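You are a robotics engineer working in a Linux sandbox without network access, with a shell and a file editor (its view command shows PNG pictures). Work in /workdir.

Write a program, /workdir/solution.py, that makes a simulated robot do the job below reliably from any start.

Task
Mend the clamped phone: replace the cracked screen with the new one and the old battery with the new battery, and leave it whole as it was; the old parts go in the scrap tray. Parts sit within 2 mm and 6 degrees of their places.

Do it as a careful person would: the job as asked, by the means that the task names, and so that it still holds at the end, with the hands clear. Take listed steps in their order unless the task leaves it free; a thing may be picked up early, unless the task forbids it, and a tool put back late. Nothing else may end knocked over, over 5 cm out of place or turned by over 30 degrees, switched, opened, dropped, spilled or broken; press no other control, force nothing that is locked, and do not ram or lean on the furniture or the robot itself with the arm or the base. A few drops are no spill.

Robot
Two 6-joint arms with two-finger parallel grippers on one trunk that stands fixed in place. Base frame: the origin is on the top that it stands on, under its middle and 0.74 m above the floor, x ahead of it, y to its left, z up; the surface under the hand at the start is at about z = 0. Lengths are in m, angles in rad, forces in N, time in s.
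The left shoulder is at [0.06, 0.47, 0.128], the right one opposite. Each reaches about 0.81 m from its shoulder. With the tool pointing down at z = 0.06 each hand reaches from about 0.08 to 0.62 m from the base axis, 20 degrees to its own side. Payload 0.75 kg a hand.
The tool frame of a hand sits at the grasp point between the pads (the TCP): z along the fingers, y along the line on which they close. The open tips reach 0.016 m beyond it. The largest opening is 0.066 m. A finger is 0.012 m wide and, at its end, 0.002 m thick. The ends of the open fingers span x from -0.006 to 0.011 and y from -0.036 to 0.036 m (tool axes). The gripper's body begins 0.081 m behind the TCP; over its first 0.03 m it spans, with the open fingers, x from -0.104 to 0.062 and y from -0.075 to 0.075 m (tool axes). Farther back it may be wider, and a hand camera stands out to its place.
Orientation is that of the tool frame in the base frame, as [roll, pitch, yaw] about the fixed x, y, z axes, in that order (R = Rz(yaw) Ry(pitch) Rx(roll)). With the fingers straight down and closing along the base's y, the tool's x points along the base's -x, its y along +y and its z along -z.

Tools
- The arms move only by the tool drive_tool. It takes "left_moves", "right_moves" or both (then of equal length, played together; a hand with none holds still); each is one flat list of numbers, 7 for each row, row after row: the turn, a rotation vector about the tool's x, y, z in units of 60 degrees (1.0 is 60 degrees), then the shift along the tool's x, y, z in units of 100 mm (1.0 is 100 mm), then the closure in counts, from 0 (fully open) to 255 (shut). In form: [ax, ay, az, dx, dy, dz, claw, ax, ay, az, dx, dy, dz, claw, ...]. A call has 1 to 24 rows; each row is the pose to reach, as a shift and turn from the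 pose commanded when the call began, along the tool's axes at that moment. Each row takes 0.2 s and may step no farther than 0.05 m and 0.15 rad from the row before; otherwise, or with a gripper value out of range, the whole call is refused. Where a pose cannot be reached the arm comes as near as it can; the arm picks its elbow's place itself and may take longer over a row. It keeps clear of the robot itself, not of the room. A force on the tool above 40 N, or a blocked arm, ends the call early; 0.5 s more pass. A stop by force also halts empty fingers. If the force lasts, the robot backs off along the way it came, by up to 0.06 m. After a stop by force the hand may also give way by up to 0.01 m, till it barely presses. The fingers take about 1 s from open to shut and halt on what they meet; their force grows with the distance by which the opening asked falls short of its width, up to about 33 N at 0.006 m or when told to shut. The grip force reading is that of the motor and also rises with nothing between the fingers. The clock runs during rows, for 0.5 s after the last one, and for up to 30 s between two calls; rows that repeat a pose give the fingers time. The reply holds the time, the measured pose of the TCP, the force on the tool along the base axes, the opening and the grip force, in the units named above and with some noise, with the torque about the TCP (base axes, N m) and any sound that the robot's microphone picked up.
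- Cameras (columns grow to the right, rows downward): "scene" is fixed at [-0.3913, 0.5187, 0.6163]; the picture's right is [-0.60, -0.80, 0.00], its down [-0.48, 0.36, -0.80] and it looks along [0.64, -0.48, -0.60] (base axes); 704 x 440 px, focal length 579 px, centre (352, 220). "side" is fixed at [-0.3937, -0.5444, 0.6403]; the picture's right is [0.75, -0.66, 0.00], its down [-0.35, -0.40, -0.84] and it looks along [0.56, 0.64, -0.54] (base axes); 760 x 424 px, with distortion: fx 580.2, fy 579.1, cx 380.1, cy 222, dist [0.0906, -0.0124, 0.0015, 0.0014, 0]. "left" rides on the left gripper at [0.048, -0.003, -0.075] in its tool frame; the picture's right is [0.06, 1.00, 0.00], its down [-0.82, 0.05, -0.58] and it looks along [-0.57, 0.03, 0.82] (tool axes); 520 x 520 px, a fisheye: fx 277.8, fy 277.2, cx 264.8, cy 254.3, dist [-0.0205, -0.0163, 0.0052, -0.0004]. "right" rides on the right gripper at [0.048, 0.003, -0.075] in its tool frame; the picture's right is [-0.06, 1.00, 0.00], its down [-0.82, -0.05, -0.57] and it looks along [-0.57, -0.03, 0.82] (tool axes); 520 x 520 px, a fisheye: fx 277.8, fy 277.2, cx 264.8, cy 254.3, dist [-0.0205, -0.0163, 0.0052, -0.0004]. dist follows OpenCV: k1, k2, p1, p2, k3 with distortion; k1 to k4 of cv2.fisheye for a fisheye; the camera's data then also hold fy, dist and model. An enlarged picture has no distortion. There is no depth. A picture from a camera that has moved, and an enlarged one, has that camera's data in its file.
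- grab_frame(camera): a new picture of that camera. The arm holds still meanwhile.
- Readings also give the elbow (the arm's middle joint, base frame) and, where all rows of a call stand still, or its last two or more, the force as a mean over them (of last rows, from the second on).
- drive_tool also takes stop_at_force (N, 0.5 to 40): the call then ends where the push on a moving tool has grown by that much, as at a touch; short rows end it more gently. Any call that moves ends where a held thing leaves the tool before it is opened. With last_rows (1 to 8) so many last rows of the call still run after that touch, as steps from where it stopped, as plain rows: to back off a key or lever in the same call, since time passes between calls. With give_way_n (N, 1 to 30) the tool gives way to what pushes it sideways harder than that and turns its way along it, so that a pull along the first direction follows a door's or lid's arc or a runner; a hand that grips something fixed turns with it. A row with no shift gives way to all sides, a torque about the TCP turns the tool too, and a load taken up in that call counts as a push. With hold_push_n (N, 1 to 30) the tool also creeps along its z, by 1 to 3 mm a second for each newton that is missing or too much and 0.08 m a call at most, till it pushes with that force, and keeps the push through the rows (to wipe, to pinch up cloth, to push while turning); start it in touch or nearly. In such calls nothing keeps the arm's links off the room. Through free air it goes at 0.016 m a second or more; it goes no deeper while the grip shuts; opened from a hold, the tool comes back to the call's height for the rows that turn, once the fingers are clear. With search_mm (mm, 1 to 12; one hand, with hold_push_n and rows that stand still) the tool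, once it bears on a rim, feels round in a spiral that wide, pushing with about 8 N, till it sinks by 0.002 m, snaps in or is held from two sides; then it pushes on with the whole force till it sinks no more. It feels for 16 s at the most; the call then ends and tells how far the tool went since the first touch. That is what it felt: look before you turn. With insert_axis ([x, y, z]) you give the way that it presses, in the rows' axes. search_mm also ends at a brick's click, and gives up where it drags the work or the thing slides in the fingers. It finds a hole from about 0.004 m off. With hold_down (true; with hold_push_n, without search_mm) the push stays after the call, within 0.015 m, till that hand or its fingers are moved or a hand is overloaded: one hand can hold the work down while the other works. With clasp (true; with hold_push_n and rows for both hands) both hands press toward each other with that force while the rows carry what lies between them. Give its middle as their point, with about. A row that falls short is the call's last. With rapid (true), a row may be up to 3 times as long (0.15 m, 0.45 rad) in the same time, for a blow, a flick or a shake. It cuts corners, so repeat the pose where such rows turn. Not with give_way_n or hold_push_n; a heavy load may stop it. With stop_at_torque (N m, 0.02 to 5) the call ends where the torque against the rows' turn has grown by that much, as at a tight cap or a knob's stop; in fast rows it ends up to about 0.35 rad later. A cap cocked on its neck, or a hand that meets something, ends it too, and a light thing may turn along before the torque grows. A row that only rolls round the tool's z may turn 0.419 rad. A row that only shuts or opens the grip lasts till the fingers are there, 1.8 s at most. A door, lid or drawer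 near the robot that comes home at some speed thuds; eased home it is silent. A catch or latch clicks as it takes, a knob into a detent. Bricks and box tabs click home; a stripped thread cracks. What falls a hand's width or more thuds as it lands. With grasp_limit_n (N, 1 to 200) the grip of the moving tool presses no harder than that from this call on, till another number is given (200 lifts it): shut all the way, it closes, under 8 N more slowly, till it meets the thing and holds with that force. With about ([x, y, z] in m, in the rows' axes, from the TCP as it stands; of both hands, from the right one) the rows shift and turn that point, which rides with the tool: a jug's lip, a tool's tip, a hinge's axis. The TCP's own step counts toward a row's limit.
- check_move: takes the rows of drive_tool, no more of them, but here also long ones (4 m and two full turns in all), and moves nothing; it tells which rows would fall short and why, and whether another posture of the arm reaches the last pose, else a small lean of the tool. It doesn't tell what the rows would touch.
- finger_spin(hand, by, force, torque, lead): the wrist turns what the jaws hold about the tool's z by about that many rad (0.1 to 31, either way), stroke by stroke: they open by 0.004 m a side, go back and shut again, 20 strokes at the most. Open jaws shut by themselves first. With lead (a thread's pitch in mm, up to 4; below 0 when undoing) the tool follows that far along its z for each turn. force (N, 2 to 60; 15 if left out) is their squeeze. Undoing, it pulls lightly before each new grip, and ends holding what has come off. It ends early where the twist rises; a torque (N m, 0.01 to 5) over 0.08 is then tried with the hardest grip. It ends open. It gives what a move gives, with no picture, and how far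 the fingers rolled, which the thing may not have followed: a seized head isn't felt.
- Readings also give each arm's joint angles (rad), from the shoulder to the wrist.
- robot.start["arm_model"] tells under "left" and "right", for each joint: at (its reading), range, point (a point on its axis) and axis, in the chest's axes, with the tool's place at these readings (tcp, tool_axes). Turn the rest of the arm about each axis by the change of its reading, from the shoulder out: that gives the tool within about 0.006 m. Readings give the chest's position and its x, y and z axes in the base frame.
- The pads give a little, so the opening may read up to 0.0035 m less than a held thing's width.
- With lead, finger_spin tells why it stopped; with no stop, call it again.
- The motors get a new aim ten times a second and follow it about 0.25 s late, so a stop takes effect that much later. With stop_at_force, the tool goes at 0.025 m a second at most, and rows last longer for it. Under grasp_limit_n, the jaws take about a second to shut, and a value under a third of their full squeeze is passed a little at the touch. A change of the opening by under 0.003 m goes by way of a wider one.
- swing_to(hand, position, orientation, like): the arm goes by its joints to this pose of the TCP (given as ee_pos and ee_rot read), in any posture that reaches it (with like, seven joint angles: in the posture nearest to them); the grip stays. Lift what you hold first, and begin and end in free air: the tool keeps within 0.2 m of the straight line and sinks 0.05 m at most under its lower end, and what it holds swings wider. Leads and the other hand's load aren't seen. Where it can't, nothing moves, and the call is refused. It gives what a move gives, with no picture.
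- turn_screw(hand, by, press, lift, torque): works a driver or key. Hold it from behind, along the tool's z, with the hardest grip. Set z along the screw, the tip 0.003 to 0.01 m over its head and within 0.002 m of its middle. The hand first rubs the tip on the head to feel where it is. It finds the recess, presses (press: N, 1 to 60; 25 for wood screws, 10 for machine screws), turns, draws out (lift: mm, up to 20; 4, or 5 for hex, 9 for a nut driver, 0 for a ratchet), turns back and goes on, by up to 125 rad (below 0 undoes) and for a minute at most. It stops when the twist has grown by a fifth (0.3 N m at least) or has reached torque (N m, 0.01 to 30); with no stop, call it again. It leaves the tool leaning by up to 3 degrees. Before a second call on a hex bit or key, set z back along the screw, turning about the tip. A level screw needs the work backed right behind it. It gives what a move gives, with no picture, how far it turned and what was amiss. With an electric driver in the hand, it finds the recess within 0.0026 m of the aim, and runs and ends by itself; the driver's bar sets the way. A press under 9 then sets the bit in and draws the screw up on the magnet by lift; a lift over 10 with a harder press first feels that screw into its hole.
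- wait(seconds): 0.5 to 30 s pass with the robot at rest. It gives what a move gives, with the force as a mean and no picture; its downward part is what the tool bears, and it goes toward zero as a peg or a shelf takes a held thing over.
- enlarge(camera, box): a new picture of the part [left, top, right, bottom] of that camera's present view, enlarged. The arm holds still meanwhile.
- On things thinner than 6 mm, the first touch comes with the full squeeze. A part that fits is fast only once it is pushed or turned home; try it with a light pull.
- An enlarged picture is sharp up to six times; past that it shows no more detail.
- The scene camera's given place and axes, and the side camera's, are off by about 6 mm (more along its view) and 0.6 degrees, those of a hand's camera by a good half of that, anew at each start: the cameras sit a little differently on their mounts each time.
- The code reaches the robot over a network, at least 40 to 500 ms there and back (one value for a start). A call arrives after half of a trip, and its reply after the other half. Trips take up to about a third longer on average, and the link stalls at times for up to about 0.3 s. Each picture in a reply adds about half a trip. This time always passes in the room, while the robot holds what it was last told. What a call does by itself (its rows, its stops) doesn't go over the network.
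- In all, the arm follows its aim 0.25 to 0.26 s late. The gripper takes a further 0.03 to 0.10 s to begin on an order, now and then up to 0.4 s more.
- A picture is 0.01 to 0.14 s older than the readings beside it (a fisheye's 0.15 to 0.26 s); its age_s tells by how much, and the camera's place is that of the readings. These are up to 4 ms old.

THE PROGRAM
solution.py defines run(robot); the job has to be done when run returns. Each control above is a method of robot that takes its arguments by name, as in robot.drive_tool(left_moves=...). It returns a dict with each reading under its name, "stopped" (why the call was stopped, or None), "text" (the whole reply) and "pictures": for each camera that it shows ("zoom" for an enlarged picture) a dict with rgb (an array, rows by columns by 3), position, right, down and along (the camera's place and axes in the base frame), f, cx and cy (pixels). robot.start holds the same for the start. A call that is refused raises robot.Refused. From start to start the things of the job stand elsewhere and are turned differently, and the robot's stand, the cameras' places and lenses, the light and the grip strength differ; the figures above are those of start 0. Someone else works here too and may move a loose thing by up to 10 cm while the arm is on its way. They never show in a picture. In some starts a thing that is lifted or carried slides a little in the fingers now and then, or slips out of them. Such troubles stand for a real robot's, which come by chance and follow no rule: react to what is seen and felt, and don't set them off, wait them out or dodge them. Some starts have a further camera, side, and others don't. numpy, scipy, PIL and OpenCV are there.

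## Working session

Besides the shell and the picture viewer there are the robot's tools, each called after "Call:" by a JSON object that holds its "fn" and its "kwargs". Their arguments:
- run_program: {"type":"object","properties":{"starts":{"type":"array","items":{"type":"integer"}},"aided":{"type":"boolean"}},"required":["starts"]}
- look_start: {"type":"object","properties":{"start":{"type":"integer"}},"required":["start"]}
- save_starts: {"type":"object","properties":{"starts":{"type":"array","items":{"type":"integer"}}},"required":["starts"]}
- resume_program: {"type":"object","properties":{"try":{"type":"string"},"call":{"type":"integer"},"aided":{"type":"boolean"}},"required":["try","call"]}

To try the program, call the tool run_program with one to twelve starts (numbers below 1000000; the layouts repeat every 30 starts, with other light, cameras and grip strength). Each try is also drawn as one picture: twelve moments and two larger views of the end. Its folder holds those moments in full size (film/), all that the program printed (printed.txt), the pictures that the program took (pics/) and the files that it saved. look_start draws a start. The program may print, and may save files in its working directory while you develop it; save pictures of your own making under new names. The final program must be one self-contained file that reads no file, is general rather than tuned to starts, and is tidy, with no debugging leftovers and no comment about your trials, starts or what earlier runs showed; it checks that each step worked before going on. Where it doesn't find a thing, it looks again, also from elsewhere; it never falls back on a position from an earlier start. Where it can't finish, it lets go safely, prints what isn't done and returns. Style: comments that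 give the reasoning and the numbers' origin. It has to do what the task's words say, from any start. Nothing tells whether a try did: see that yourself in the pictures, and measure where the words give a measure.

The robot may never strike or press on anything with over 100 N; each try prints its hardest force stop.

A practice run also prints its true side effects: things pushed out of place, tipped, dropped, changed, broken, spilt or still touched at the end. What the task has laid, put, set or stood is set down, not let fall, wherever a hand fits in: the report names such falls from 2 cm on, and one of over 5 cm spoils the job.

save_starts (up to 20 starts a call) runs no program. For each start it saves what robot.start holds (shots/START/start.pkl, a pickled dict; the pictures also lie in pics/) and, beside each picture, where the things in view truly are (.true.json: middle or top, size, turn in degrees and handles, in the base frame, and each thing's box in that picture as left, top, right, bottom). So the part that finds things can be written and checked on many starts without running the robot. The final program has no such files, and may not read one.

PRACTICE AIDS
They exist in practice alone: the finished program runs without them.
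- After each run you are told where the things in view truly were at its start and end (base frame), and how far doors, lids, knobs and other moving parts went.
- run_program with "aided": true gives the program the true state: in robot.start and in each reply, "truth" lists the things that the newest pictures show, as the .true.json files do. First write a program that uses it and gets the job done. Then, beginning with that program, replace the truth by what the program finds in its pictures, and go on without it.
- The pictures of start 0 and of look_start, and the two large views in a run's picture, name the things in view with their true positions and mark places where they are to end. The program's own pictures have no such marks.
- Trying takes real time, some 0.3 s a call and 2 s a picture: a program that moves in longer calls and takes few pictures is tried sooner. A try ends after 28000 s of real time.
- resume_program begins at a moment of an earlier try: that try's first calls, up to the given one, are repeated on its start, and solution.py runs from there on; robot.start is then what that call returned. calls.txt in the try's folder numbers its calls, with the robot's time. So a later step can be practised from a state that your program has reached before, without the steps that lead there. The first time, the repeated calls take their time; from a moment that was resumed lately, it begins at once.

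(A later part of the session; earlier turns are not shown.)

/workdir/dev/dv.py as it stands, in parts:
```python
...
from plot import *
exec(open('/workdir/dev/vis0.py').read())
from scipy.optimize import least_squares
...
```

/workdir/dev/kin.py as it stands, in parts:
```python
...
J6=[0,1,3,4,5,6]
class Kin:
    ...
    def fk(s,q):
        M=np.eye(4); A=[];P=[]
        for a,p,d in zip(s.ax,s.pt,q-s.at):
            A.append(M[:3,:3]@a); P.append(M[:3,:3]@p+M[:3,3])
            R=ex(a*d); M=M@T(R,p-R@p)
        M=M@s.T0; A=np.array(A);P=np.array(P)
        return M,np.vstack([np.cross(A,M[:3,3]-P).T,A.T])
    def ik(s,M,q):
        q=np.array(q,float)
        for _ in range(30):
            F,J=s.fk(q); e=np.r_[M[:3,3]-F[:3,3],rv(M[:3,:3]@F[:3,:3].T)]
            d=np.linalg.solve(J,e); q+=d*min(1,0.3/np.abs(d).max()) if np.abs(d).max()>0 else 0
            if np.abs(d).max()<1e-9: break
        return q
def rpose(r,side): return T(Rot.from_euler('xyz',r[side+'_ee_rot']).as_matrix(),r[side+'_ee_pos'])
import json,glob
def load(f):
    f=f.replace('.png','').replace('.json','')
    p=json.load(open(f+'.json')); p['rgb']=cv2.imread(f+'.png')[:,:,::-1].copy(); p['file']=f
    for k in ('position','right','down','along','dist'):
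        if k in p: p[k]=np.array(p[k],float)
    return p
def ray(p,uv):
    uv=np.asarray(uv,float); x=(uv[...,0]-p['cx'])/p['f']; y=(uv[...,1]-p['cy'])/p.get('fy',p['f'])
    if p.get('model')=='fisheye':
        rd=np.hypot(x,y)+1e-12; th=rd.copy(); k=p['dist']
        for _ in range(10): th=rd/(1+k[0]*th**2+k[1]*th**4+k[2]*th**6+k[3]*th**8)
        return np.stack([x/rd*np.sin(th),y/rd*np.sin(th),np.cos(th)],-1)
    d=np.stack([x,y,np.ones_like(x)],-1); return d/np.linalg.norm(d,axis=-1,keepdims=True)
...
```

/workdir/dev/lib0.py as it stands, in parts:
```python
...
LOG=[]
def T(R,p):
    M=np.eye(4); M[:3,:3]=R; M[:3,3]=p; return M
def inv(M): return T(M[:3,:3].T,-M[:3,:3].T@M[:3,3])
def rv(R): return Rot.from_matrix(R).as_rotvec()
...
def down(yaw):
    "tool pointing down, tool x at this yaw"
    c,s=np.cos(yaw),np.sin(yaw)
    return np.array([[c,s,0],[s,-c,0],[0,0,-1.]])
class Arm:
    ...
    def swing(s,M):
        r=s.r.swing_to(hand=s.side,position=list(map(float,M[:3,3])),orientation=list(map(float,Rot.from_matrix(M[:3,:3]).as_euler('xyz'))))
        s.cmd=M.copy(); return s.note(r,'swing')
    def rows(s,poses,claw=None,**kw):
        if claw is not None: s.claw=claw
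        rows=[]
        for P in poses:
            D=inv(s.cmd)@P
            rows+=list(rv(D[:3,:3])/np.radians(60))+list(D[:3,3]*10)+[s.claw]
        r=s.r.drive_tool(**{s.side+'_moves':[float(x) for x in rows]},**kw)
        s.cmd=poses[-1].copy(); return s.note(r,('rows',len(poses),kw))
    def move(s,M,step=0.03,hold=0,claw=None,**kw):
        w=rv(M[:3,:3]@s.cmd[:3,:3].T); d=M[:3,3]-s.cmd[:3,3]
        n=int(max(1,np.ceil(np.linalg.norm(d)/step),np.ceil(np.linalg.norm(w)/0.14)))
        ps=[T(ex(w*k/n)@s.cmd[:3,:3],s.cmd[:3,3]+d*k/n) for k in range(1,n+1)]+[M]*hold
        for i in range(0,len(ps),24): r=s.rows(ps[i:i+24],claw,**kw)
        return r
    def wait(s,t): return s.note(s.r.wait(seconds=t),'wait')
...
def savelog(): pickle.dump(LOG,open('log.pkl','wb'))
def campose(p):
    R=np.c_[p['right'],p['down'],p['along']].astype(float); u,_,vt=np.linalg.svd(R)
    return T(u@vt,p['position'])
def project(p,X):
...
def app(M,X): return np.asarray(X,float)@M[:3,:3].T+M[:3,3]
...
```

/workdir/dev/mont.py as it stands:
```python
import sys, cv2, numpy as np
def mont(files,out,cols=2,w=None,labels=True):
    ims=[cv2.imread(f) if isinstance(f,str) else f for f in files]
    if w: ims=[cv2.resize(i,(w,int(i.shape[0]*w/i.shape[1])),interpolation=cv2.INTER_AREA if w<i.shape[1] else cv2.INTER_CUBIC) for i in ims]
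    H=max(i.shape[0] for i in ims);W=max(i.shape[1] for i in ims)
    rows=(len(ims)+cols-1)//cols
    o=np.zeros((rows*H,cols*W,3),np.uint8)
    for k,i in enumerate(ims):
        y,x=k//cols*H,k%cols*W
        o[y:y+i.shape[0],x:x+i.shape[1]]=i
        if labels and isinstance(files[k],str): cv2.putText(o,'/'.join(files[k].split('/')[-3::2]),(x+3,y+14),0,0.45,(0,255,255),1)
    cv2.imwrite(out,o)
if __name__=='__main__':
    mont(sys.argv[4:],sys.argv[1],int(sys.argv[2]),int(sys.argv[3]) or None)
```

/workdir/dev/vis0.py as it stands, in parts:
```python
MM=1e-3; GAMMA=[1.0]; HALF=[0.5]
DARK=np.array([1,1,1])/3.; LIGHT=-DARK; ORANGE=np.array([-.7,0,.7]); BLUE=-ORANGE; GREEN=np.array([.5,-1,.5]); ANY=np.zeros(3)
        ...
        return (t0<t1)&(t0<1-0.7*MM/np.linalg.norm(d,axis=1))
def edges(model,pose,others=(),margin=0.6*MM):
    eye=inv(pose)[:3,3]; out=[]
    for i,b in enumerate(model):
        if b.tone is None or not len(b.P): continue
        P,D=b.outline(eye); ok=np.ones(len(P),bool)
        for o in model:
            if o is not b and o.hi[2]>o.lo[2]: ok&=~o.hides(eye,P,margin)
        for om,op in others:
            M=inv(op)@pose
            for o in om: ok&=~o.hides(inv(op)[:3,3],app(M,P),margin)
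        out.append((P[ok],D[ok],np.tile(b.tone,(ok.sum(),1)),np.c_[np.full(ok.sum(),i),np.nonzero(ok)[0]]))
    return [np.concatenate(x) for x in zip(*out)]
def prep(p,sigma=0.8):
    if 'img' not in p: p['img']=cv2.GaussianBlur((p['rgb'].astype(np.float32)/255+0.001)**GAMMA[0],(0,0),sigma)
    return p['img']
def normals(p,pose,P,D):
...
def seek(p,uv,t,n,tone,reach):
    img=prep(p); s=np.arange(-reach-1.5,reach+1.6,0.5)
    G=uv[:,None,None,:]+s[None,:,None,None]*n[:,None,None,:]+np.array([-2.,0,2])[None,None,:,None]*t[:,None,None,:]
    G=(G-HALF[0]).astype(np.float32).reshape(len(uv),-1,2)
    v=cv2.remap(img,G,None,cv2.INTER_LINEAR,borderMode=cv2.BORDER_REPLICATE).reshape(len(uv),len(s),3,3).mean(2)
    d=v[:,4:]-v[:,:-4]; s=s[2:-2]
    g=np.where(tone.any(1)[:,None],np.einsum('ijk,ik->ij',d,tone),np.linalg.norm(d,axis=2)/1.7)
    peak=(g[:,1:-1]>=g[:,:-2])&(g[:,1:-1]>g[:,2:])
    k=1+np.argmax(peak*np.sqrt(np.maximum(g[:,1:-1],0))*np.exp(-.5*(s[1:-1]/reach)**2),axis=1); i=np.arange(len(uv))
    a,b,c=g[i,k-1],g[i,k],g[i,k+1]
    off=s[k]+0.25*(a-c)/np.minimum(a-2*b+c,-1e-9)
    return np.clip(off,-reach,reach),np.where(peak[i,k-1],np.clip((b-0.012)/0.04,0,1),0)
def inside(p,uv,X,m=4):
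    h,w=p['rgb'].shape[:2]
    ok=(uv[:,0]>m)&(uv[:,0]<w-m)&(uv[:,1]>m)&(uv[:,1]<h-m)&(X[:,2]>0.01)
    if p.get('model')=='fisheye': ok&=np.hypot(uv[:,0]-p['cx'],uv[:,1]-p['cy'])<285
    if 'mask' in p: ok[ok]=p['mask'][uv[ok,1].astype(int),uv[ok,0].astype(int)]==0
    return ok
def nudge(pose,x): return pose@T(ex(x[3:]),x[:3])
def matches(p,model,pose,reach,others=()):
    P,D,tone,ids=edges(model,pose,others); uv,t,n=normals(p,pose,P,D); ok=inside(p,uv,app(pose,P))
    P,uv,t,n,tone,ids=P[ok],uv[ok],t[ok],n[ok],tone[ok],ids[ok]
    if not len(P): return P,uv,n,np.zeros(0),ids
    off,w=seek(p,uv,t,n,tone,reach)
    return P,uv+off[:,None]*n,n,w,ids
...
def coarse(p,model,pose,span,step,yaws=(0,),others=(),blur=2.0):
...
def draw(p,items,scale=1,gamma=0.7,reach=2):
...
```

View /workdir/dev/m1.png

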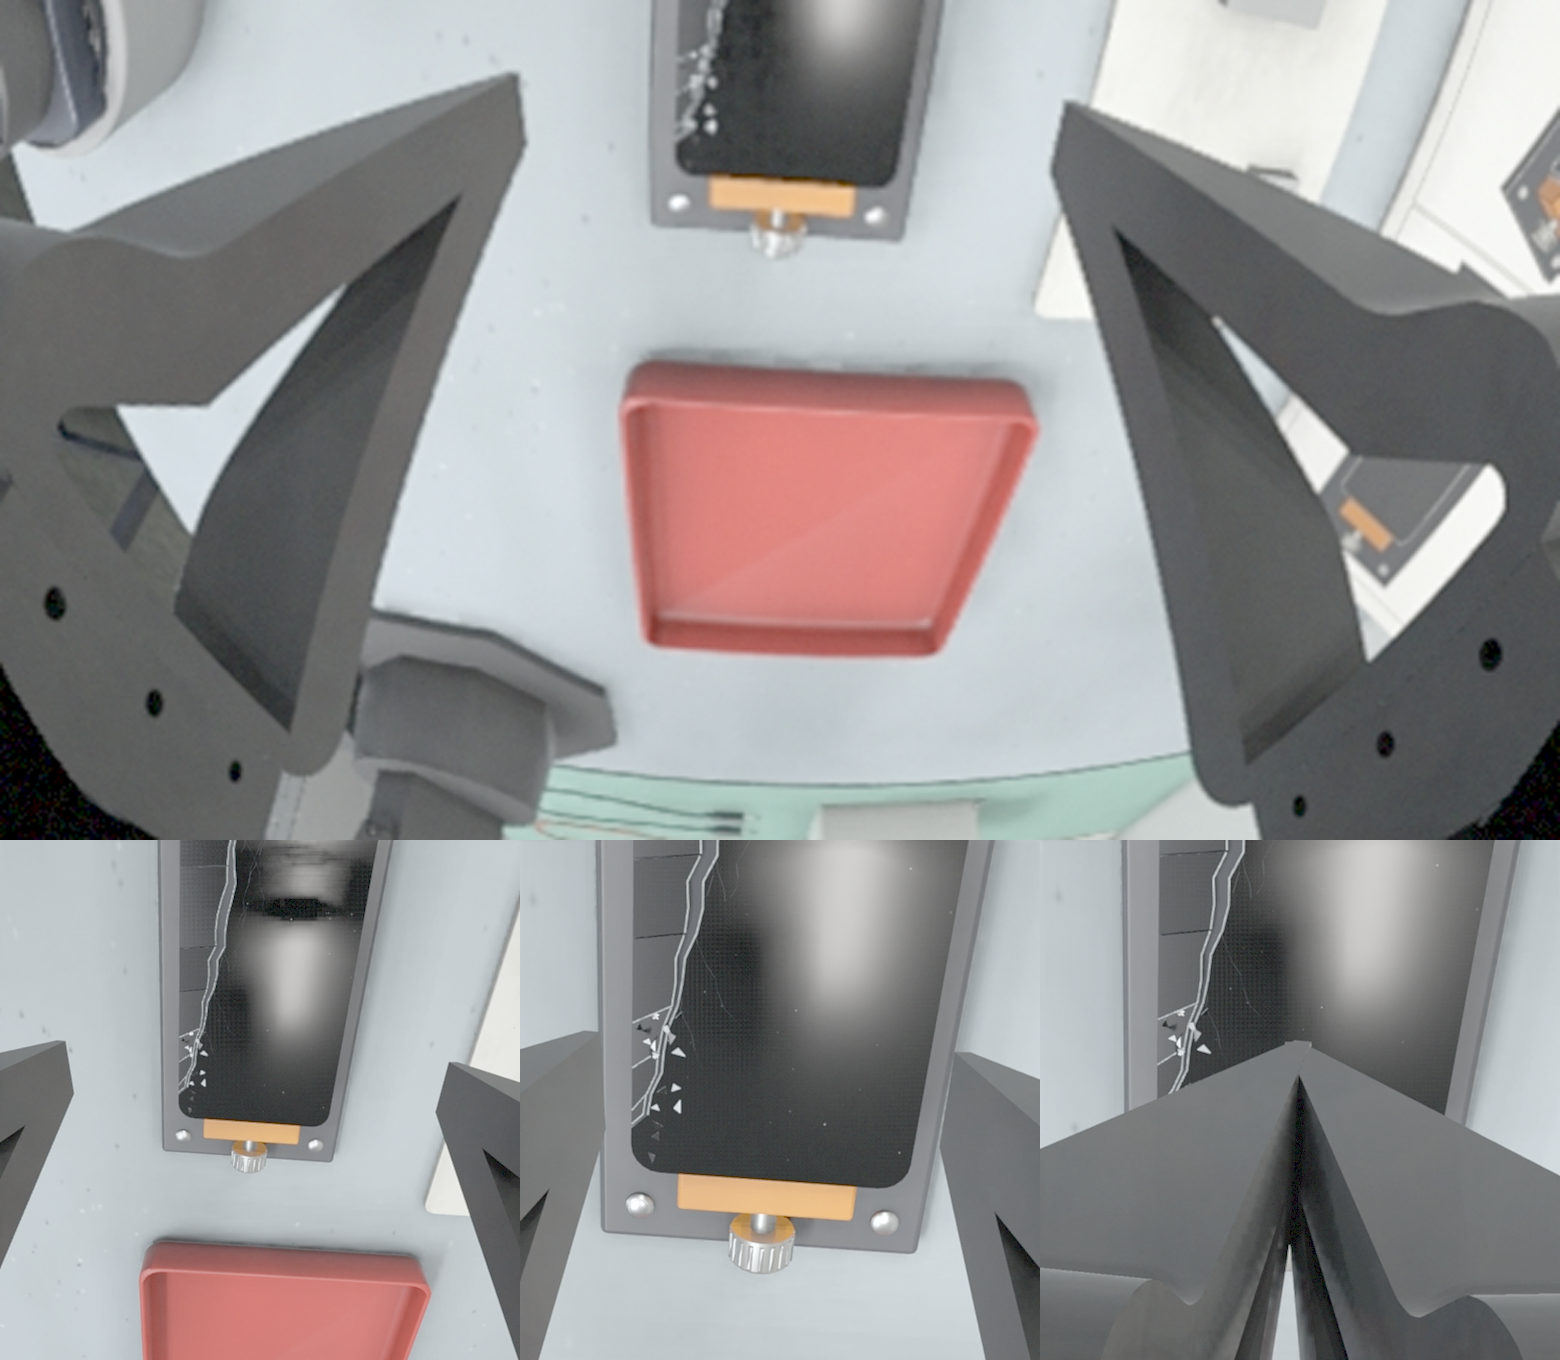

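```bash
cd /workdir; python3 - <<'EOF'
s=open('dev/vis0.py').read()
s=s.replace("def edges(model",'''class Line:
    """A straight edge from a to b (mm); seen from the camera, its thing lies to the left of it."""
    lo=hi=np.zeros(3)
    def __init__(s,a,b,tone,n=10,trim=(0.1,0.9)):
        a,b=np.array(a)*MM,np.array(b)*MM; s.tone=tone
        s.P=a+np.linspace(*trim,n)[:,None]*(b-a); s.D=np.tile((b-a)/np.linalg.norm(b-a),(n,1))
    def outline(s,eye): return s.P,s.D
    def hides(s,eye,X,margin): return np.zeros(len(X),bool)
def edges(model''')
old=s[s.index("    a,b,c=g[i,k-1]"):s.index("def inside")]
new='''    strength=np.where(peak[i,k-1],np.clip((g[i,k]-0.008)/0.03,0,1),0)
    # the lens blurs light, not grey values: the edge is the centroid of the slope in linear light
    lin=cv2.remap(p['lin'],G,None,cv2.INTER_LINEAR,borderMode=cv2.BORDER_REPLICATE).reshape(len(uv),-1,3,3).mean(2)
    dl=np.einsum('ijk,ik->ij',lin[:,3:-1]-lin[:,1:-3],np.where(tone.any(1)[:,None],tone,d[i,k]))
    off=s[k]
    for _ in range(3):
        w=np.maximum(dl,0)**2*np.exp(-.5*((s-off[:,None])/1.3)**2)+1e-15*(s==s[k][:,None])
        off=(w*s).sum(1)/w.sum(1)
    return off,strength
'''
s=s.replace(old,new)
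s=s.replace("**GAMMA[0],(0,0),sigma)\n",",(0,0),sigma); p['lin']=(p['rgb'].astype(np.float32)/255)**2.2\n")
s=s.replace("s=np.arange(-reach-1.5,reach+1.6,0.5)","s=np.arange(-reach-3,reach+3.1,0.5)")
s=s.replace("np.exp(-.5*(s[1:-1]/reach)**2),axis=1)","np.exp(-.5*(s[1:-1]/reach)**2)*(np.abs(s[1:-1])<=reach),axis=1)")
s=s.replace("G=(G-HALF[0])","G=(G-(0 if p.get('model')=='fisheye' else HALF[0]))")
open('dev/vis0.py','w').write(s)
EOF
cat > dev/c2.py <<'EOF'
from dv import *
def fingers(p,o):
    m=[]
    for sg in (1,-1):
        pt=lambda k:(p[k+'x'],sg*(o/2+p[k+'y']),p[k+'z'])
        A,B,C,D=map(pt,'abcd')
        for u,v,n,tr in ((D,A,14,(0.0,0.93)),(A,B,8,(0.2,0.8)),(B,C,16,(0.04,1))):
            m.append(Line(u,v,DARK,n,tr) if sg>0 else Line(v,u,DARK,n,(1-tr[1],1-tr[0])))
    return m
def nominal(st,side): return inv(campose(st['pictures'][side]))@rpose(st,side)
st=pickle.load(open('shots/0/start.pkl','rb'))
NOM={s:nominal(st,s) for s in ('left','right')}
if __name__=='__main__':
    print(inv(NOM['left']),inv(NOM['right']))
    for s in (1,2,3):
        s2=pickle.load(open(f'shots/{s}/start.pkl','rb')); print(inv(nominal(s2,'left'))[:3].ravel(), s2['pictures']['left']['f'],s2['pictures']['left']['cx'],s2['pictures']['left']['dist'])
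    p=load('runs/006_start0/pics/047_left')
    def tri(a,b,o=None):
        C=inv(NOM['left']); d1,d2=ray(p,a)@C[:3,:3].T,ray(p,b)@C[:3,:3].T
        return d1,d2
    px=lambda u,v:(u/3,v/3+170)
    C=inv(NOM['left'])
    for nm,a,b,w in (('a',(517,73),(1066,100),64),('b',(526,143),(1052,170),64),('c',(400,500),(1140,500),72),('d',(200,195),(1380,240),100)):
        d1,d2=tri(px(*a),px(*b)); t=w*1e-3/np.linalg.norm(d1-d2); print(nm,(C[:3,3]+d1*t)*1e3,(C[:3,3]+d2*t)*1e3)
EOF
python3 dev/c2.py
```

```text
[[ 0.0573 -0.8168 -0.574   0.0483]
 [ 0.9984  0.0479  0.0315 -0.0036]
 [ 0.0018 -0.5749  0.8182 -0.0746]
 [ 0.      0.      0.      1.    ]] [[-0.061  -0.8177 -0.5724  0.0472]
 [ 0.9981 -0.0491 -0.0362  0.0036]
 [ 0.0015 -0.5735  0.8192 -0.074 ]
 [ 0.      0.      0.      1.    ]]
[ 0.0589 -0.8167 -0.574   0.0483  0.9983  0.0483  0.0338 -0.0022  0.0001 -0.575   0.8182 -0.0745] 277.8 264.8 [-0.0205 -0.0163  0.0052 -0.0004]
[ 0.0608 -0.8167 -0.5738  0.0473  0.9982  0.0499  0.0347 -0.0034  0.0003 -0.5748  0.8183 -0.0745] 277.8 264.8 [-0.0205 -0.0163  0.0052 -0.0004]
[ 0.061  -0.8176 -0.5726  0.0488  0.9981  0.0496  0.0356 -0.0023 -0.0007 -0.5737  0.8191 -0.0745] 277.8 264.8 [-0.0205 -0.0163  0.0052 -0.0004]
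a [ 11.1064 -33.967   12.1848] [11.7417 30.0226 11.2225]
b [  1.8111 -33.7533  12.1954] [ 2.3499 30.235  11.0914]
c [-14.5215 -38.3947 -29.9818] [-11.7855  33.531  -28.1907]
d [ 16.848  -52.265  -25.4303] [ 19.0456  47.7008 -26.8477]
```

```bash
cd /workdir; cat > dev/c3.py <<'EOF'
from c2 import *
par=dict(ax=11.4,ay=-1,az=11.7,bx=2,by=-1,bz=11.7,cx=-13,cy=3,cz=-29,dx=18,dy=17,dz=-26)
NOMS={s:[] for s in NOM}
for s in range(34):
    st=pickle.load(open(f'shots/{s}/start.pkl','rb'))
    for side in NOM: NOMS[side].append(inv(nominal(st,side)))
for side in NOM:
    print(side,np.mean([m[:3,3] for m in NOMS[side]],0)*1e3,np.std([m[:3,3] for m in NOMS[side]],0)*1e3, Rot.from_matrix([m[:3,:3] for m in NOMS[side]]).mean().as_rotvec())
    NOM[side]=inv(T(Rot.from_matrix([m[:3,:3] for m in NOMS[side]]).mean().as_matrix(),np.mean([m[:3,3] for m in NOMS[side]],0)))
views=[]
for s in range(34):
    st=pickle.load(open(f'shots/{s}/start.pkl','rb'))
    for side in NOM:
        p=st['pictures'][side]; m=fingers(par,66)
        M,sc=coarse(p,m,NOM[side],0.008,0.0005,blur=2)
        M,info=fit([p],m,M,sig=(0.004,0.005),reaches=(12,8,6,4,3,2))
        views.append([[(p,66)],M,side,info['good']])
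P='runs/006_start0/pics/'
views[0][0]+=[(load(P+f),o) for f,o in (('047_left',66),('048_zoom',66),('050_left',33.1),('051_zoom',33.1),('057_left',66))]
views[1][0]+=[(load(P+f),o) for f,o in (('004_right',66),('005_zoom',66),('008_right',33.0),('009_zoom',33.0),('014_right',66))]
free=['ax','ay','az','bx','by','bz','cx','cy','dx','dy']
for reach in (4,3,2,2):
    ms=[[matches(p,fingers(par,o),v[1],reach) for p,o in v[0]] for v in views]
    def res(x):
        pr=dict(par); pr.update({k:par[k]+x[i] for i,k in enumerate(free)}); out=[]; own=[]; mods={o:np.concatenate([l.P for l in fingers(pr,o)]) for o in (66,33.1,33.0)}
        base=np.cumsum([0]+[len(l.P) for l in fingers(pr,66)])
        for j,v in enumerate(views):
            M=nudge(v[1],x[len(free)+6*j:][:6]*1e-3)
            for (p,o),(P_,q,n,w,ids) in zip(v[0],ms[j]):
                out.append(np.einsum('ij,ij->i',project(p,app(M,mods[o][base[ids[:,0]]+ids[:,1]]))-q,n)*np.sqrt(w)); own+=[j]*len(w)
            E=inv(M); N=inv(NOM[v[2]]); out.append(np.r_[(E[:3,3]-N[:3,3])/0.003,rv(E[:3,:3]@N[:3,:3].T)/0.005]*0.3); own+=[j]*6
        return np.concatenate(out),np.array(own)
    x=np.zeros(len(free)+6*len(views)); r,own=res(x); J=np.zeros((len(r),len(x)))
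    for i in range(len(free)): d=x.copy(); d[i]=1e-3; J[:,i]=(res(d)[0]-r)/1e-3
    for a in range(6): d=x.copy(); d[len(free)+a::6]=1e-3; J[np.arange(len(r)),len(free)+6*own+a]=(res(d)[0]-r)/1e-3
    for _ in range(5):
        w=1/(1+(r/max(0.7,reach/3))**2); H=J.T@(J*w[:,None])+np.eye(len(x))*1e-3; dx=-np.linalg.solve(H,J.T@(w*r)); x+=dx; r=r+J@dx
    for i,k in enumerate(free): par[k]+=x[i]
    for j,v in enumerate(views): v[1]=nudge(v[1],x[len(free)+6*j:][:6]*1e-3)
    print(np.median(np.abs(r)),{k:round(float(v),2) for k,v in par.items()}, (np.sqrt(np.diag(np.linalg.inv(H)))[:10]*.3).round(2))
E=np.array([np.r_[(inv(v[1])[:3,3]-inv(NOM[v[2]])[:3,3])*1e3,np.degrees(rv(inv(v[1])[:3,:3]@NOM[v[2]][:3,:3]))] for v in views])
print(E[:8].round(2)); print('mean',E.mean(0),'sd',E.std(0),'max',np.abs(E).max(0))
g=[fit([v[0][0][0]],fingers(par,66),v[1],sig=(0.004,0.005),reaches=(2,))[1]['good'] for v in views]; print(np.sort(g)[:10])
mont([draw(p,[(fingers(par,o),views[k][1])]) for k in (0,) for p,o in views[k][0][2:5]],'dev/m1.png',3)
EOF
python3 dev/c3.py
```

```text
left [ 47.9349  -2.9006 -74.5312] [0.5548 0.5268 0.1656] [-0.4898 -0.4616  1.4596]
right [ 47.9581   2.9903 -73.9413] [0.6494 0.636  0.1529] [-0.4688 -0.4975  1.5745]
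0.08725014073205752 {'ax': 10.73, 'ay': -0.69, 'az': 13.63, 'bx': 0.89, 'by': -0.97, 'bz': 12.92, 'cx': -15.43, 'cy': 3.77, 'cz': -29.0, 'dx': 17.64, 'dy': 19.93, 'dz': -26.0} [0.36 0.03 0.37 0.36 0.03 0.36 0.39 0.06 0.36 0.27]
0.07972177866522909 {'ax': 10.75, 'ay': -0.7, 'az': 13.62, 'bx': 0.66, 'by': -0.85, 'bz': 13.25, 'cx': -15.27, 'cy': 3.71, 'cz': -29.0, 'dx': 17.9, 'dy': 19.06, 'dz': -26.0} [0.36 0.03 0.37 0.36 0.03 0.37 0.4  0.07 0.37 0.29]
0.07480680709881801 {'ax': 10.6, 'ay': -0.59, 'az': 13.88, 'bx': 0.5, 'by': -0.78, 'bz': 13.45, 'cx': -15.43, 'cy': 3.78, 'cz': -29.0, 'dx': 17.95, 'dy': 18.74, 'dz': -26.0} [0.37 0.04 0.38 0.37 0.03 0.38 0.41 0.07 0.38 0.29]
0.07447230319576785 {'ax': 10.51, 'ay': -0.52, 'az': 14.08, 'bx': 0.42, 'by': -0.73, 'bz': 13.6, 'cx': -15.42, 'cy': 3.77, 'cz': -29.0, 'dx': 17.98, 'dy': 18.63, 'dz': -26.0} [0.37 0.04 0.39 0.37 0.03 0.38 0.41 0.07 0.38 0.28]
[[-0.84  1.22 -0.35  0.14  0.41  0.24]
 [-2.2  -1.78  2.55  0.33 -0.15 -1.05]
 [ 0.83 -0.73  2.69 -0.39 -0.48  0.01]
 [-4.08 -0.28  2.01  0.12  0.29 -0.06]
 [-0.22  4.15 -1.5  -0.7  -0.2  -0.01]
 [-0.21  2.75 -3.31  0.54 -0.2   0.36]
 [-0.95 -0.55  1.33 -0.38 -0.14 -0.25]
 [ 4.1   2.69  1.77  0.02 -0.09  0.34]]
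mean [-0.0939  0.3797  0.0269 -0.0443  0.0023  0.0818] sd [2.7868 2.2807 3.0484 0.3224 0.1915 0.5014] max [6.5204 5.2176 7.3769 0.7031 0.4764 2.258 ]
[0.7237 0.7368 0.7368 0.7632 0.8289 0.8289 0.8421 0.8947 0.9079 0.9342]
```

View /workdir/dev/m1.png

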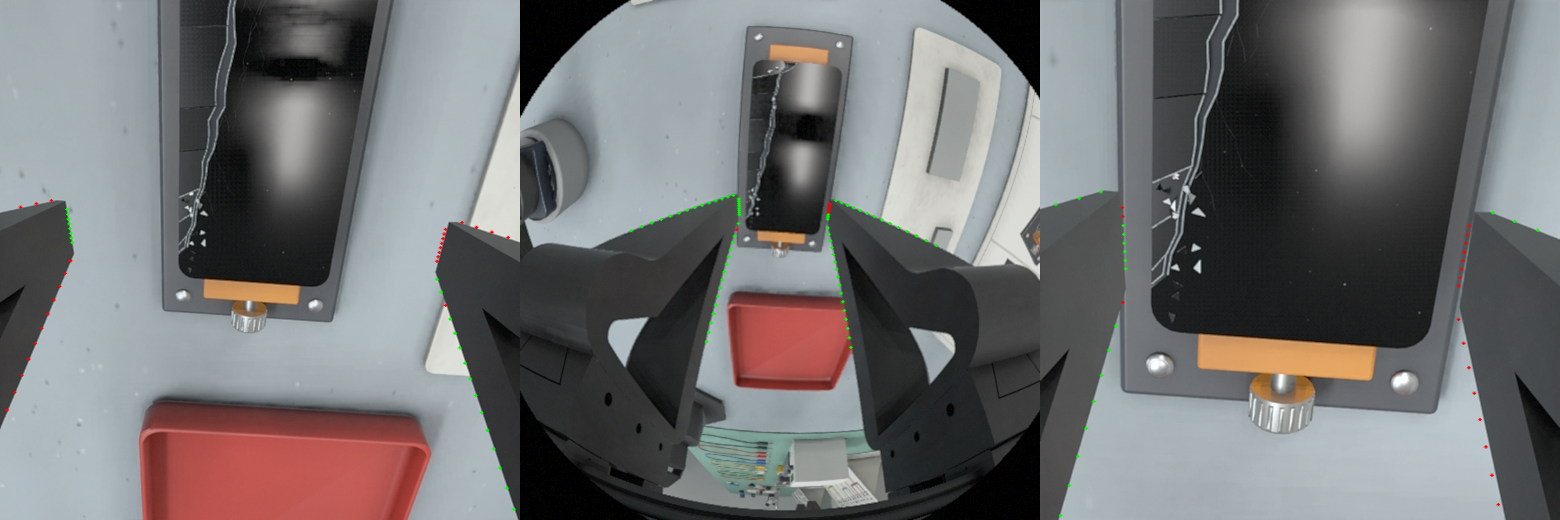

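```bash
cd /workdir; cat > dev/c4.py <<'EOF'
from dv import *
P='runs/006_start0/pics/'
for a,b in (('047_left','048_zoom'),('050_left','051_zoom'),('053_left','054_zoom'),('060_left','061_zoom'),('004_right','005_zoom'),('008_right','009_zoom'),('035_right','036_zoom')):
    F,Z=load(P+a),load(P+b); k=Z['f']/F['f']
    u,v=np.meshgrid(np.arange(520.),np.arange(520.)); uv=project(F,ray(Z,np.stack([u,v],-1))).astype(np.float32)
    g=lambda p:((p['rgb']/255.)**2.2).mean(2).astype(np.float32)
    A=cv2.remap(g(F),uv,None,cv2.INTER_CUBIC); B=cv2.GaussianBlur(g(Z),(0,0),0.6*k)
    A=cv2.GaussianBlur(A,(0,0),1.5);B=cv2.GaussianBlur(B,(0,0),1.5)
    out=[]
    for y in (20,180,340):
        for x in (20,180,340):
            w=np.eye(2,3,dtype=np.float32)
            try:
                cc,w=cv2.findTransformECC(B[y:y+160,x:x+160],A[y:y+160,x:x+160],w,cv2.MOTION_TRANSLATION,(3,100,1e-6),None,1)
                out.append('%5.2f,%5.2f'%tuple(w[:,2]) if cc>0.985 else '     -     ')
            except Exception: out.append('     x     ')
    print(b,'k=%.2f'%k,' | '.join(out))
EOF
python3 dev/c4.py
```

```text
048_zoom k=2.00 -0.46,-0.69 | -0.87, 0.09 | -1.29, 0.17 | -0.87,-1.19 | -1.32,-1.22 | -1.01,-1.05 | -0.96,-0.64 |  0.15, 0.01 | -1.20,-1.06
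051_zoom k=3.72 -1.71,-3.34 | -0.90,-4.05 |      -      |      -      | -2.20,-2.37 | -3.23,-3.64 | -1.81,-2.20 |      -      | -2.68,-2.15
054_zoom k=3.72 -1.93,-1.47 | -1.42,-3.21 | -3.09, 2.29 | -2.01,-2.10 |      -      | -4.38,-3.84 |      -      |      -      |      -     
061_zoom k=1.23 -0.31,-0.73 | -0.85,-0.48 | -0.58,-0.25 |      -      | -0.53,-0.63 | -0.54, 0.03 | -0.44,-0.72 | -0.56,-0.66 | -0.50,-0.55
005_zoom k=2.00  0.01, 1.68 | -0.47,-0.19 | -0.76,-0.89 | -1.06,-1.03 | -0.81,-1.28 | -1.13,-0.97 | -0.90,-0.92 |      -      | -0.88,-0.53
009_zoom k=3.72 -2.24,-7.07 | -0.99,-1.41 | -2.53,-3.24 |      -      | -2.09,-2.76 | -1.75,-2.69 | -1.68,-2.33 | -1.79,-1.24 | -2.12,-1.31
036_zoom k=1.07      -      |      -      | -0.19,-0.83 | -0.29,-0.28 | -0.31,-0.25 | -0.45,-0.27 | -0.45,-0.26 | -0.48,-0.28 | -0.45,-0.38
```

```bash
cd /workdir; sed -i "s/G=(G-(0 if p.get('model')=='fisheye' else HALF\[0\]))/G=(G-(0.65 if p.get('model')=='fisheye' else 0.3))/" dev/vis0.py; sed -i "s/^par=dict(ax.*/par=dict(ax=10.5,ay=-.5,az=14.1,bx=.4,by=-.7,bz=13.6,cx=-15.4,cy=3.8,cz=-29,dx=18,dy=18.6,dz=-26)/; s/for reach in (4,3,2,2):/for reach in (4,3,2,2,2,2):/" dev/c3.py; python3 dev/c3.py
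```

```text
left [ 47.9349  -2.9006 -74.5312] [0.5548 0.5268 0.1656] [-0.4898 -0.4616  1.4596]
right [ 47.9581   2.9903 -73.9413] [0.6494 0.636  0.1529] [-0.4688 -0.4975  1.5745]
0.0711740047866276 {'ax': 9.61, 'ay': -0.12, 'az': 15.91, 'bx': -0.71, 'by': -0.28, 'bz': 15.5, 'cx': -17.29, 'cy': 4.47, 'cz': -29.0, 'dx': 17.22, 'dy': 20.88, 'dz': -26.0} [0.36 0.03 0.36 0.36 0.02 0.36 0.38 0.05 0.36 0.26]
0.06950874695917265 {'ax': 9.55, 'ay': -0.09, 'az': 16.0, 'bx': -0.75, 'by': -0.27, 'bz': 15.55, 'cx': -17.27, 'cy': 4.44, 'cz': -29.0, 'dx': 17.22, 'dy': 20.79, 'dz': -26.0} [0.36 0.03 0.37 0.36 0.02 0.37 0.39 0.06 0.37 0.27]
0.06613783958366952 {'ax': 9.48, 'ay': -0.07, 'az': 16.04, 'bx': -0.8, 'by': -0.26, 'bz': 15.57, 'cx': -17.29, 'cy': 4.43, 'cz': -29.0, 'dx': 17.21, 'dy': 20.67, 'dz': -26.0} [0.37 0.03 0.38 0.37 0.02 0.38 0.4  0.06 0.38 0.28]
0.06726333413244846 {'ax': 9.48, 'ay': -0.07, 'az': 16.04, 'bx': -0.8, 'by': -0.26, 'bz': 15.57, 'cx': -17.29, 'cy': 4.43, 'cz': -29.0, 'dx': 17.21, 'dy': 20.65, 'dz': -26.0} [0.37 0.03 0.38 0.37 0.02 0.38 0.4  0.06 0.38 0.28]
0.06731588385763891 {'ax': 9.48, 'ay': -0.07, 'az': 16.04, 'bx': -0.8, 'by': -0.26, 'bz': 15.57, 'cx': -17.29, 'cy': 4.44, 'cz': -29.0, 'dx': 17.21, 'dy': 20.66, 'dz': -26.0} [0.37 0.03 0.38 0.37 0.02 0.38 0.4  0.06 0.38 0.28]
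0.06719664969080749 {'ax': 9.48, 'ay': -0.07, 'az': 16.04, 'bx': -0.8, 'by': -0.26, 'bz': 15.57, 'cx': -17.29, 'cy': 4.44, 'cz': -29.0, 'dx': 17.21, 'dy': 20.66, 'dz': -26.0} [0.37 0.03 0.38 0.37 0.02 0.38 0.4  0.06 0.38 0.28]
[[-0.94  1.05  0.62  0.15  0.21  0.26]
 [ 0.47  2.41 -5.91  0.24 -0.29  0.17]
 [ 0.57 -0.82  3.63 -0.29 -0.53  0.08]
 [-4.51 -0.38  2.82  0.16  0.34 -0.02]
 [-0.64  4.05 -0.76 -0.62 -0.12  0.02]
 [-0.5   2.82 -2.48  0.65 -0.2   0.42]
 [-1.29 -0.7   2.2  -0.31 -0.14 -0.2 ]
 [ 3.9   2.62  2.71  0.07 -0.13  0.36]]
mean [-0.1139  0.008  -0.0112  0.009   0.001   0.0443] sd [2.8732 2.3203 3.3853 0.3139 0.2008 0.2448] max [6.9782 5.4312 8.2804 0.7447 0.5295 0.6824]
[0.8158 0.9079 0.9079 0.9342 0.9474 0.9474 0.9474 0.9474 0.9605 0.9605]
```

View /workdir/dev/m1.png

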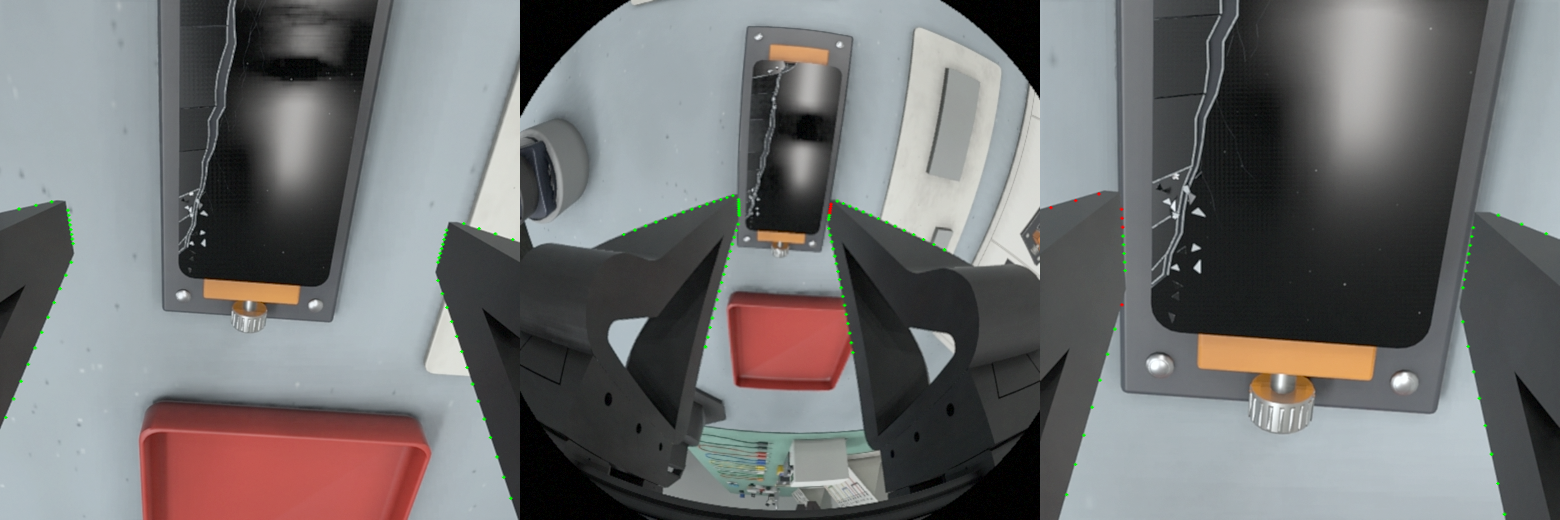

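```bash
cd /workdir
python3 - <<'EOF'
k=open('/workdir/dev/kin.py').read()
kk=k[k.index('J6='):k.index('import json')]
open('/workdir/dev/kin_in.py','w').write(kk)
EOF
cat > dev/e3.py <<'EOF'
def run(robot):
    L=Arm(robot,'left'); R=Arm(robot,'right')
    ph=np.array([t['centre'] for t in robot.start['truth'] if t['name']=='cracked screen'][0]); ph[2]=0
    pickle.dump({k:v for k,v in robot.start.items()},open('start.pkl','wb'))
    for A,B,yaw in ((R,L,-np.pi/2),(L,R,np.pi/2)):
        sg=1 if A is L else -1
        K=Kin(robot.start['arm_model'][A.side])
        B.swing(T(down(np.pi),[0.30,-sg*0.35,0.22]))
        for d,yw,pic in ((ph+[0,0,0.11],yaw,1),(ph+[0.07,sg*0.04,0.13],yaw,1),(ph+[-0.04,-sg*0.03,0.11],np.pi,1),(ph+[0.02,sg*0.12,0.12],yaw,1),([0.3,sg*0.25,0.11],yaw,0),([0.13,sg*0.22,0.11],yaw,0)):
            A.swing(T(down(yw),d))
            q=np.array(A.last[A.side+'_joint angles'])[J6]; q0=K.ik(A.cmd,q)
            for s in (1,-1):
                dq=s*np.array([1,1,-1,1,1,1])*0.035
                A.rows([K.fk(q0+dq*t)[0] for t in (0.5,1,1,1,0.75,0.5,0.25,0,0,0,0)]); LOG[-1]['tag']=('a',s)
                A.wait(1.5); LOG[-1]['tag']=('b',s)
                if pic: LOG[-1]['pic']=robot.grab_frame(camera=A.side)['pictures'][A.side]
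        A.move(T(down(yaw),A.cmd[:3,3]+[0.1,0,0.1]))
    savelog()
EOF
cat dev/lib0.py dev/kin_in.py dev/e3.py > solution.py
```

```text
(no output)
```

Call:
{"fn": "run_program", "kwargs": {"starts": [0,2,3], "aided": true}}

```text
start 0: the program ran to its end; ended at 149 s after 80 calls; force stops 0; side effects: none; picture: runs/007_start0/film.png
truly, at the start (base frame, m): new battery middle [0.226, 0.227, 0.014], turned -90.0 degrees; new screen middle [0.051, 0.234, 0.006], turned -9.0 degrees; cracked screen middle [0.243, 0.01, 0.027], turned -90.0 degrees; scrap top [0.268, -0.235, 0.004], turned -90.0 degrees; parts board middle [0.383, 0.01, 0.006], turned -90.0 degrees; scrap tray middle [0.268, -0.235, 0.012], turned -90.0 degrees; leaflet middle [0.57, -0.003, 0.133], turned -92.0 degrees; parts board middle [0.184, 0.229, 0.006], turned -90.0 degrees; earpiece middle [0.275, 0.52, 0.007], turned -90.0 degrees; key mat middle [0.211, 0.525, 0.015], turned -90.0 degrees; front shell middle [0.336, 0.565, 0.011], turned -90.0 degrees; parts board middle [0.273, 0.565, 0.006], turned -90.0 degrees; display window middle [0.275, 0.605, 0.013], turned -90.0 degrees
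truly, at the end (base frame, m): new battery middle [0.226, 0.227, 0.014], turned -90.0 degrees; new screen middle [0.051, 0.234, 0.006], turned -9.0 degrees; cracked screen middle [0.243, 0.01, 0.027], turned -90.0 degrees; scrap top [0.268, -0.235, 0.004], turned -90.0 degrees; parts board middle [0.184, 0.229, 0.006], turned -90.0 degrees; scrap tray middle [0.268, -0.235, 0.012], turned -90.0 degrees; parts board middle [0.383, 0.01, 0.006], turned -90.0 degrees; key mat middle [0.211, 0.525, 0.015], turned -90.0 degrees; earpiece middle [0.275, 0.52, 0.007], turned -90.0 degrees; parts board middle [0.273, 0.565, 0.006], turned -90.0 degrees; front shell middle [0.336, 0.565, 0.011], turned -90.0 degrees; leaflet middle [0.57, -0.003, 0.133], turned -92.0 degrees; display window middle [0.275, 0.605, 0.013], turned -90.0 degrees; small display middle [0.211, 0.61, 0.014], turned -90.0 degrees

start 2: the program ran to its end; ended at 142 s after 80 calls; force stops 0; side effects: none; picture: runs/007_start2/film.png
truly, at the start (base frame, m): new battery middle [0.281, 0.222, 0.014], turned -89.0 degrees; new screen middle [0.102, 0.219, 0.006], turned -156.0 degrees; cracked screen middle [0.193, -0.04, 0.027], turned -90.0 degrees; scrap top [0.218, -0.285, 0.004], turned -90.0 degrees; leaflet middle [0.5, 0.005, 0.133], turned -90.0 degrees; parts board middle [0.239, 0.223, 0.006], turned -89.0 degrees; parts board middle [0.333, -0.04, 0.006], turned -90.0 degrees; scrap tray middle [0.218, -0.285, 0.012], turned -90.0 degrees; earpiece middle [0.225, 0.47, 0.007], turned -90.0 degrees; key mat middle [0.161, 0.475, 0.015], turned -90.0 degrees
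truly, at the end (base frame, m): new battery middle [0.281, 0.222, 0.014], turned -89.0 degrees; new screen middle [0.102, 0.219, 0.006], turned -156.0 degrees; cracked screen middle [0.193, -0.04, 0.027], turned -90.0 degrees; scrap top [0.218, -0.285, 0.004], turned -90.0 degrees; parts board middle [0.239, 0.223, 0.006], turned -89.0 degrees; scrap tray middle [0.218, -0.285, 0.012], turned -90.0 degrees; key mat middle [0.161, 0.475, 0.015], turned -90.0 degrees; parts board middle [0.333, -0.04, 0.006], turned -90.0 degrees; front shell middle [0.286, 0.515, 0.011], turned -90.0 degrees; parts board middle [0.223, 0.515, 0.006], turned -90.0 degrees; leaflet middle [0.5, 0.005, 0.133], turned -90.0 degrees; display window middle [0.225, 0.555, 0.013], turned -90.0 degrees; small display middle [0.161, 0.56, 0.014], turned -90.0 degrees

start 3: the program ran to its end; ended at 144 s after 80 calls; force stops 0; side effects: none; picture: runs/007_start3/film.png
truly, at the start (base frame, m): new battery middle [0.35, 0.26, 0.014], turned -117.0 degrees; new screen middle [0.172, 0.058, 0.003], turned 156.0 degrees; cracked screen middle [0.293, 0.01, 0.027], turned -90.0 degrees; scrap top [0.318, -0.235, 0.004], turned -90.0 degrees; scrap tray middle [0.318, -0.235, 0.012], turned -90.0 degrees; parts board middle [0.314, 0.28, 0.006], turned -117.0 degrees; parts board middle [0.433, 0.01, 0.006], turned -90.0 degrees; leaflet middle [0.62, 0.007, 0.133], turned -92.0 degrees; earpiece middle [0.325, 0.52, 0.007], turned -90.0 degrees; key mat middle [0.261, 0.525, 0.015], turned -90.0 degrees
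truly, at the end (base frame, m): new battery middle [0.35, 0.26, 0.014], turned -117.0 degrees; new screen middle [0.172, 0.058, 0.003], turned 156.0 degrees; cracked screen middle [0.293, 0.01, 0.027], turned -90.0 degrees; scrap top [0.318, -0.235, 0.004], turned -90.0 degrees; parts board middle [0.314, 0.28, 0.006], turned -117.0 degrees; scrap tray middle [0.318, -0.235, 0.012], turned -90.0 degrees; parts board middle [0.433, 0.01, 0.006], turned -90.0 degrees; key mat middle [0.261, 0.525, 0.015], turned -90.0 degrees; parts board middle [0.323, 0.565, 0.006], turned -90.0 degrees; front shell middle [0.386, 0.565, 0.011], turned -90.0 degrees; small display middle [0.261, 0.61, 0.014], turned -90.0 degrees; display window middle [0.325, 0.605, 0.013], turned -90.0 degrees; leaflet middle [0.62, 0.007, 0.133], turned -92.0 degrees
```

```bash
cd /workdir; ls runs
```

```text
002_start1
004_start0
005_start0
006_start0
007_start0
007_start2
007_start3
```

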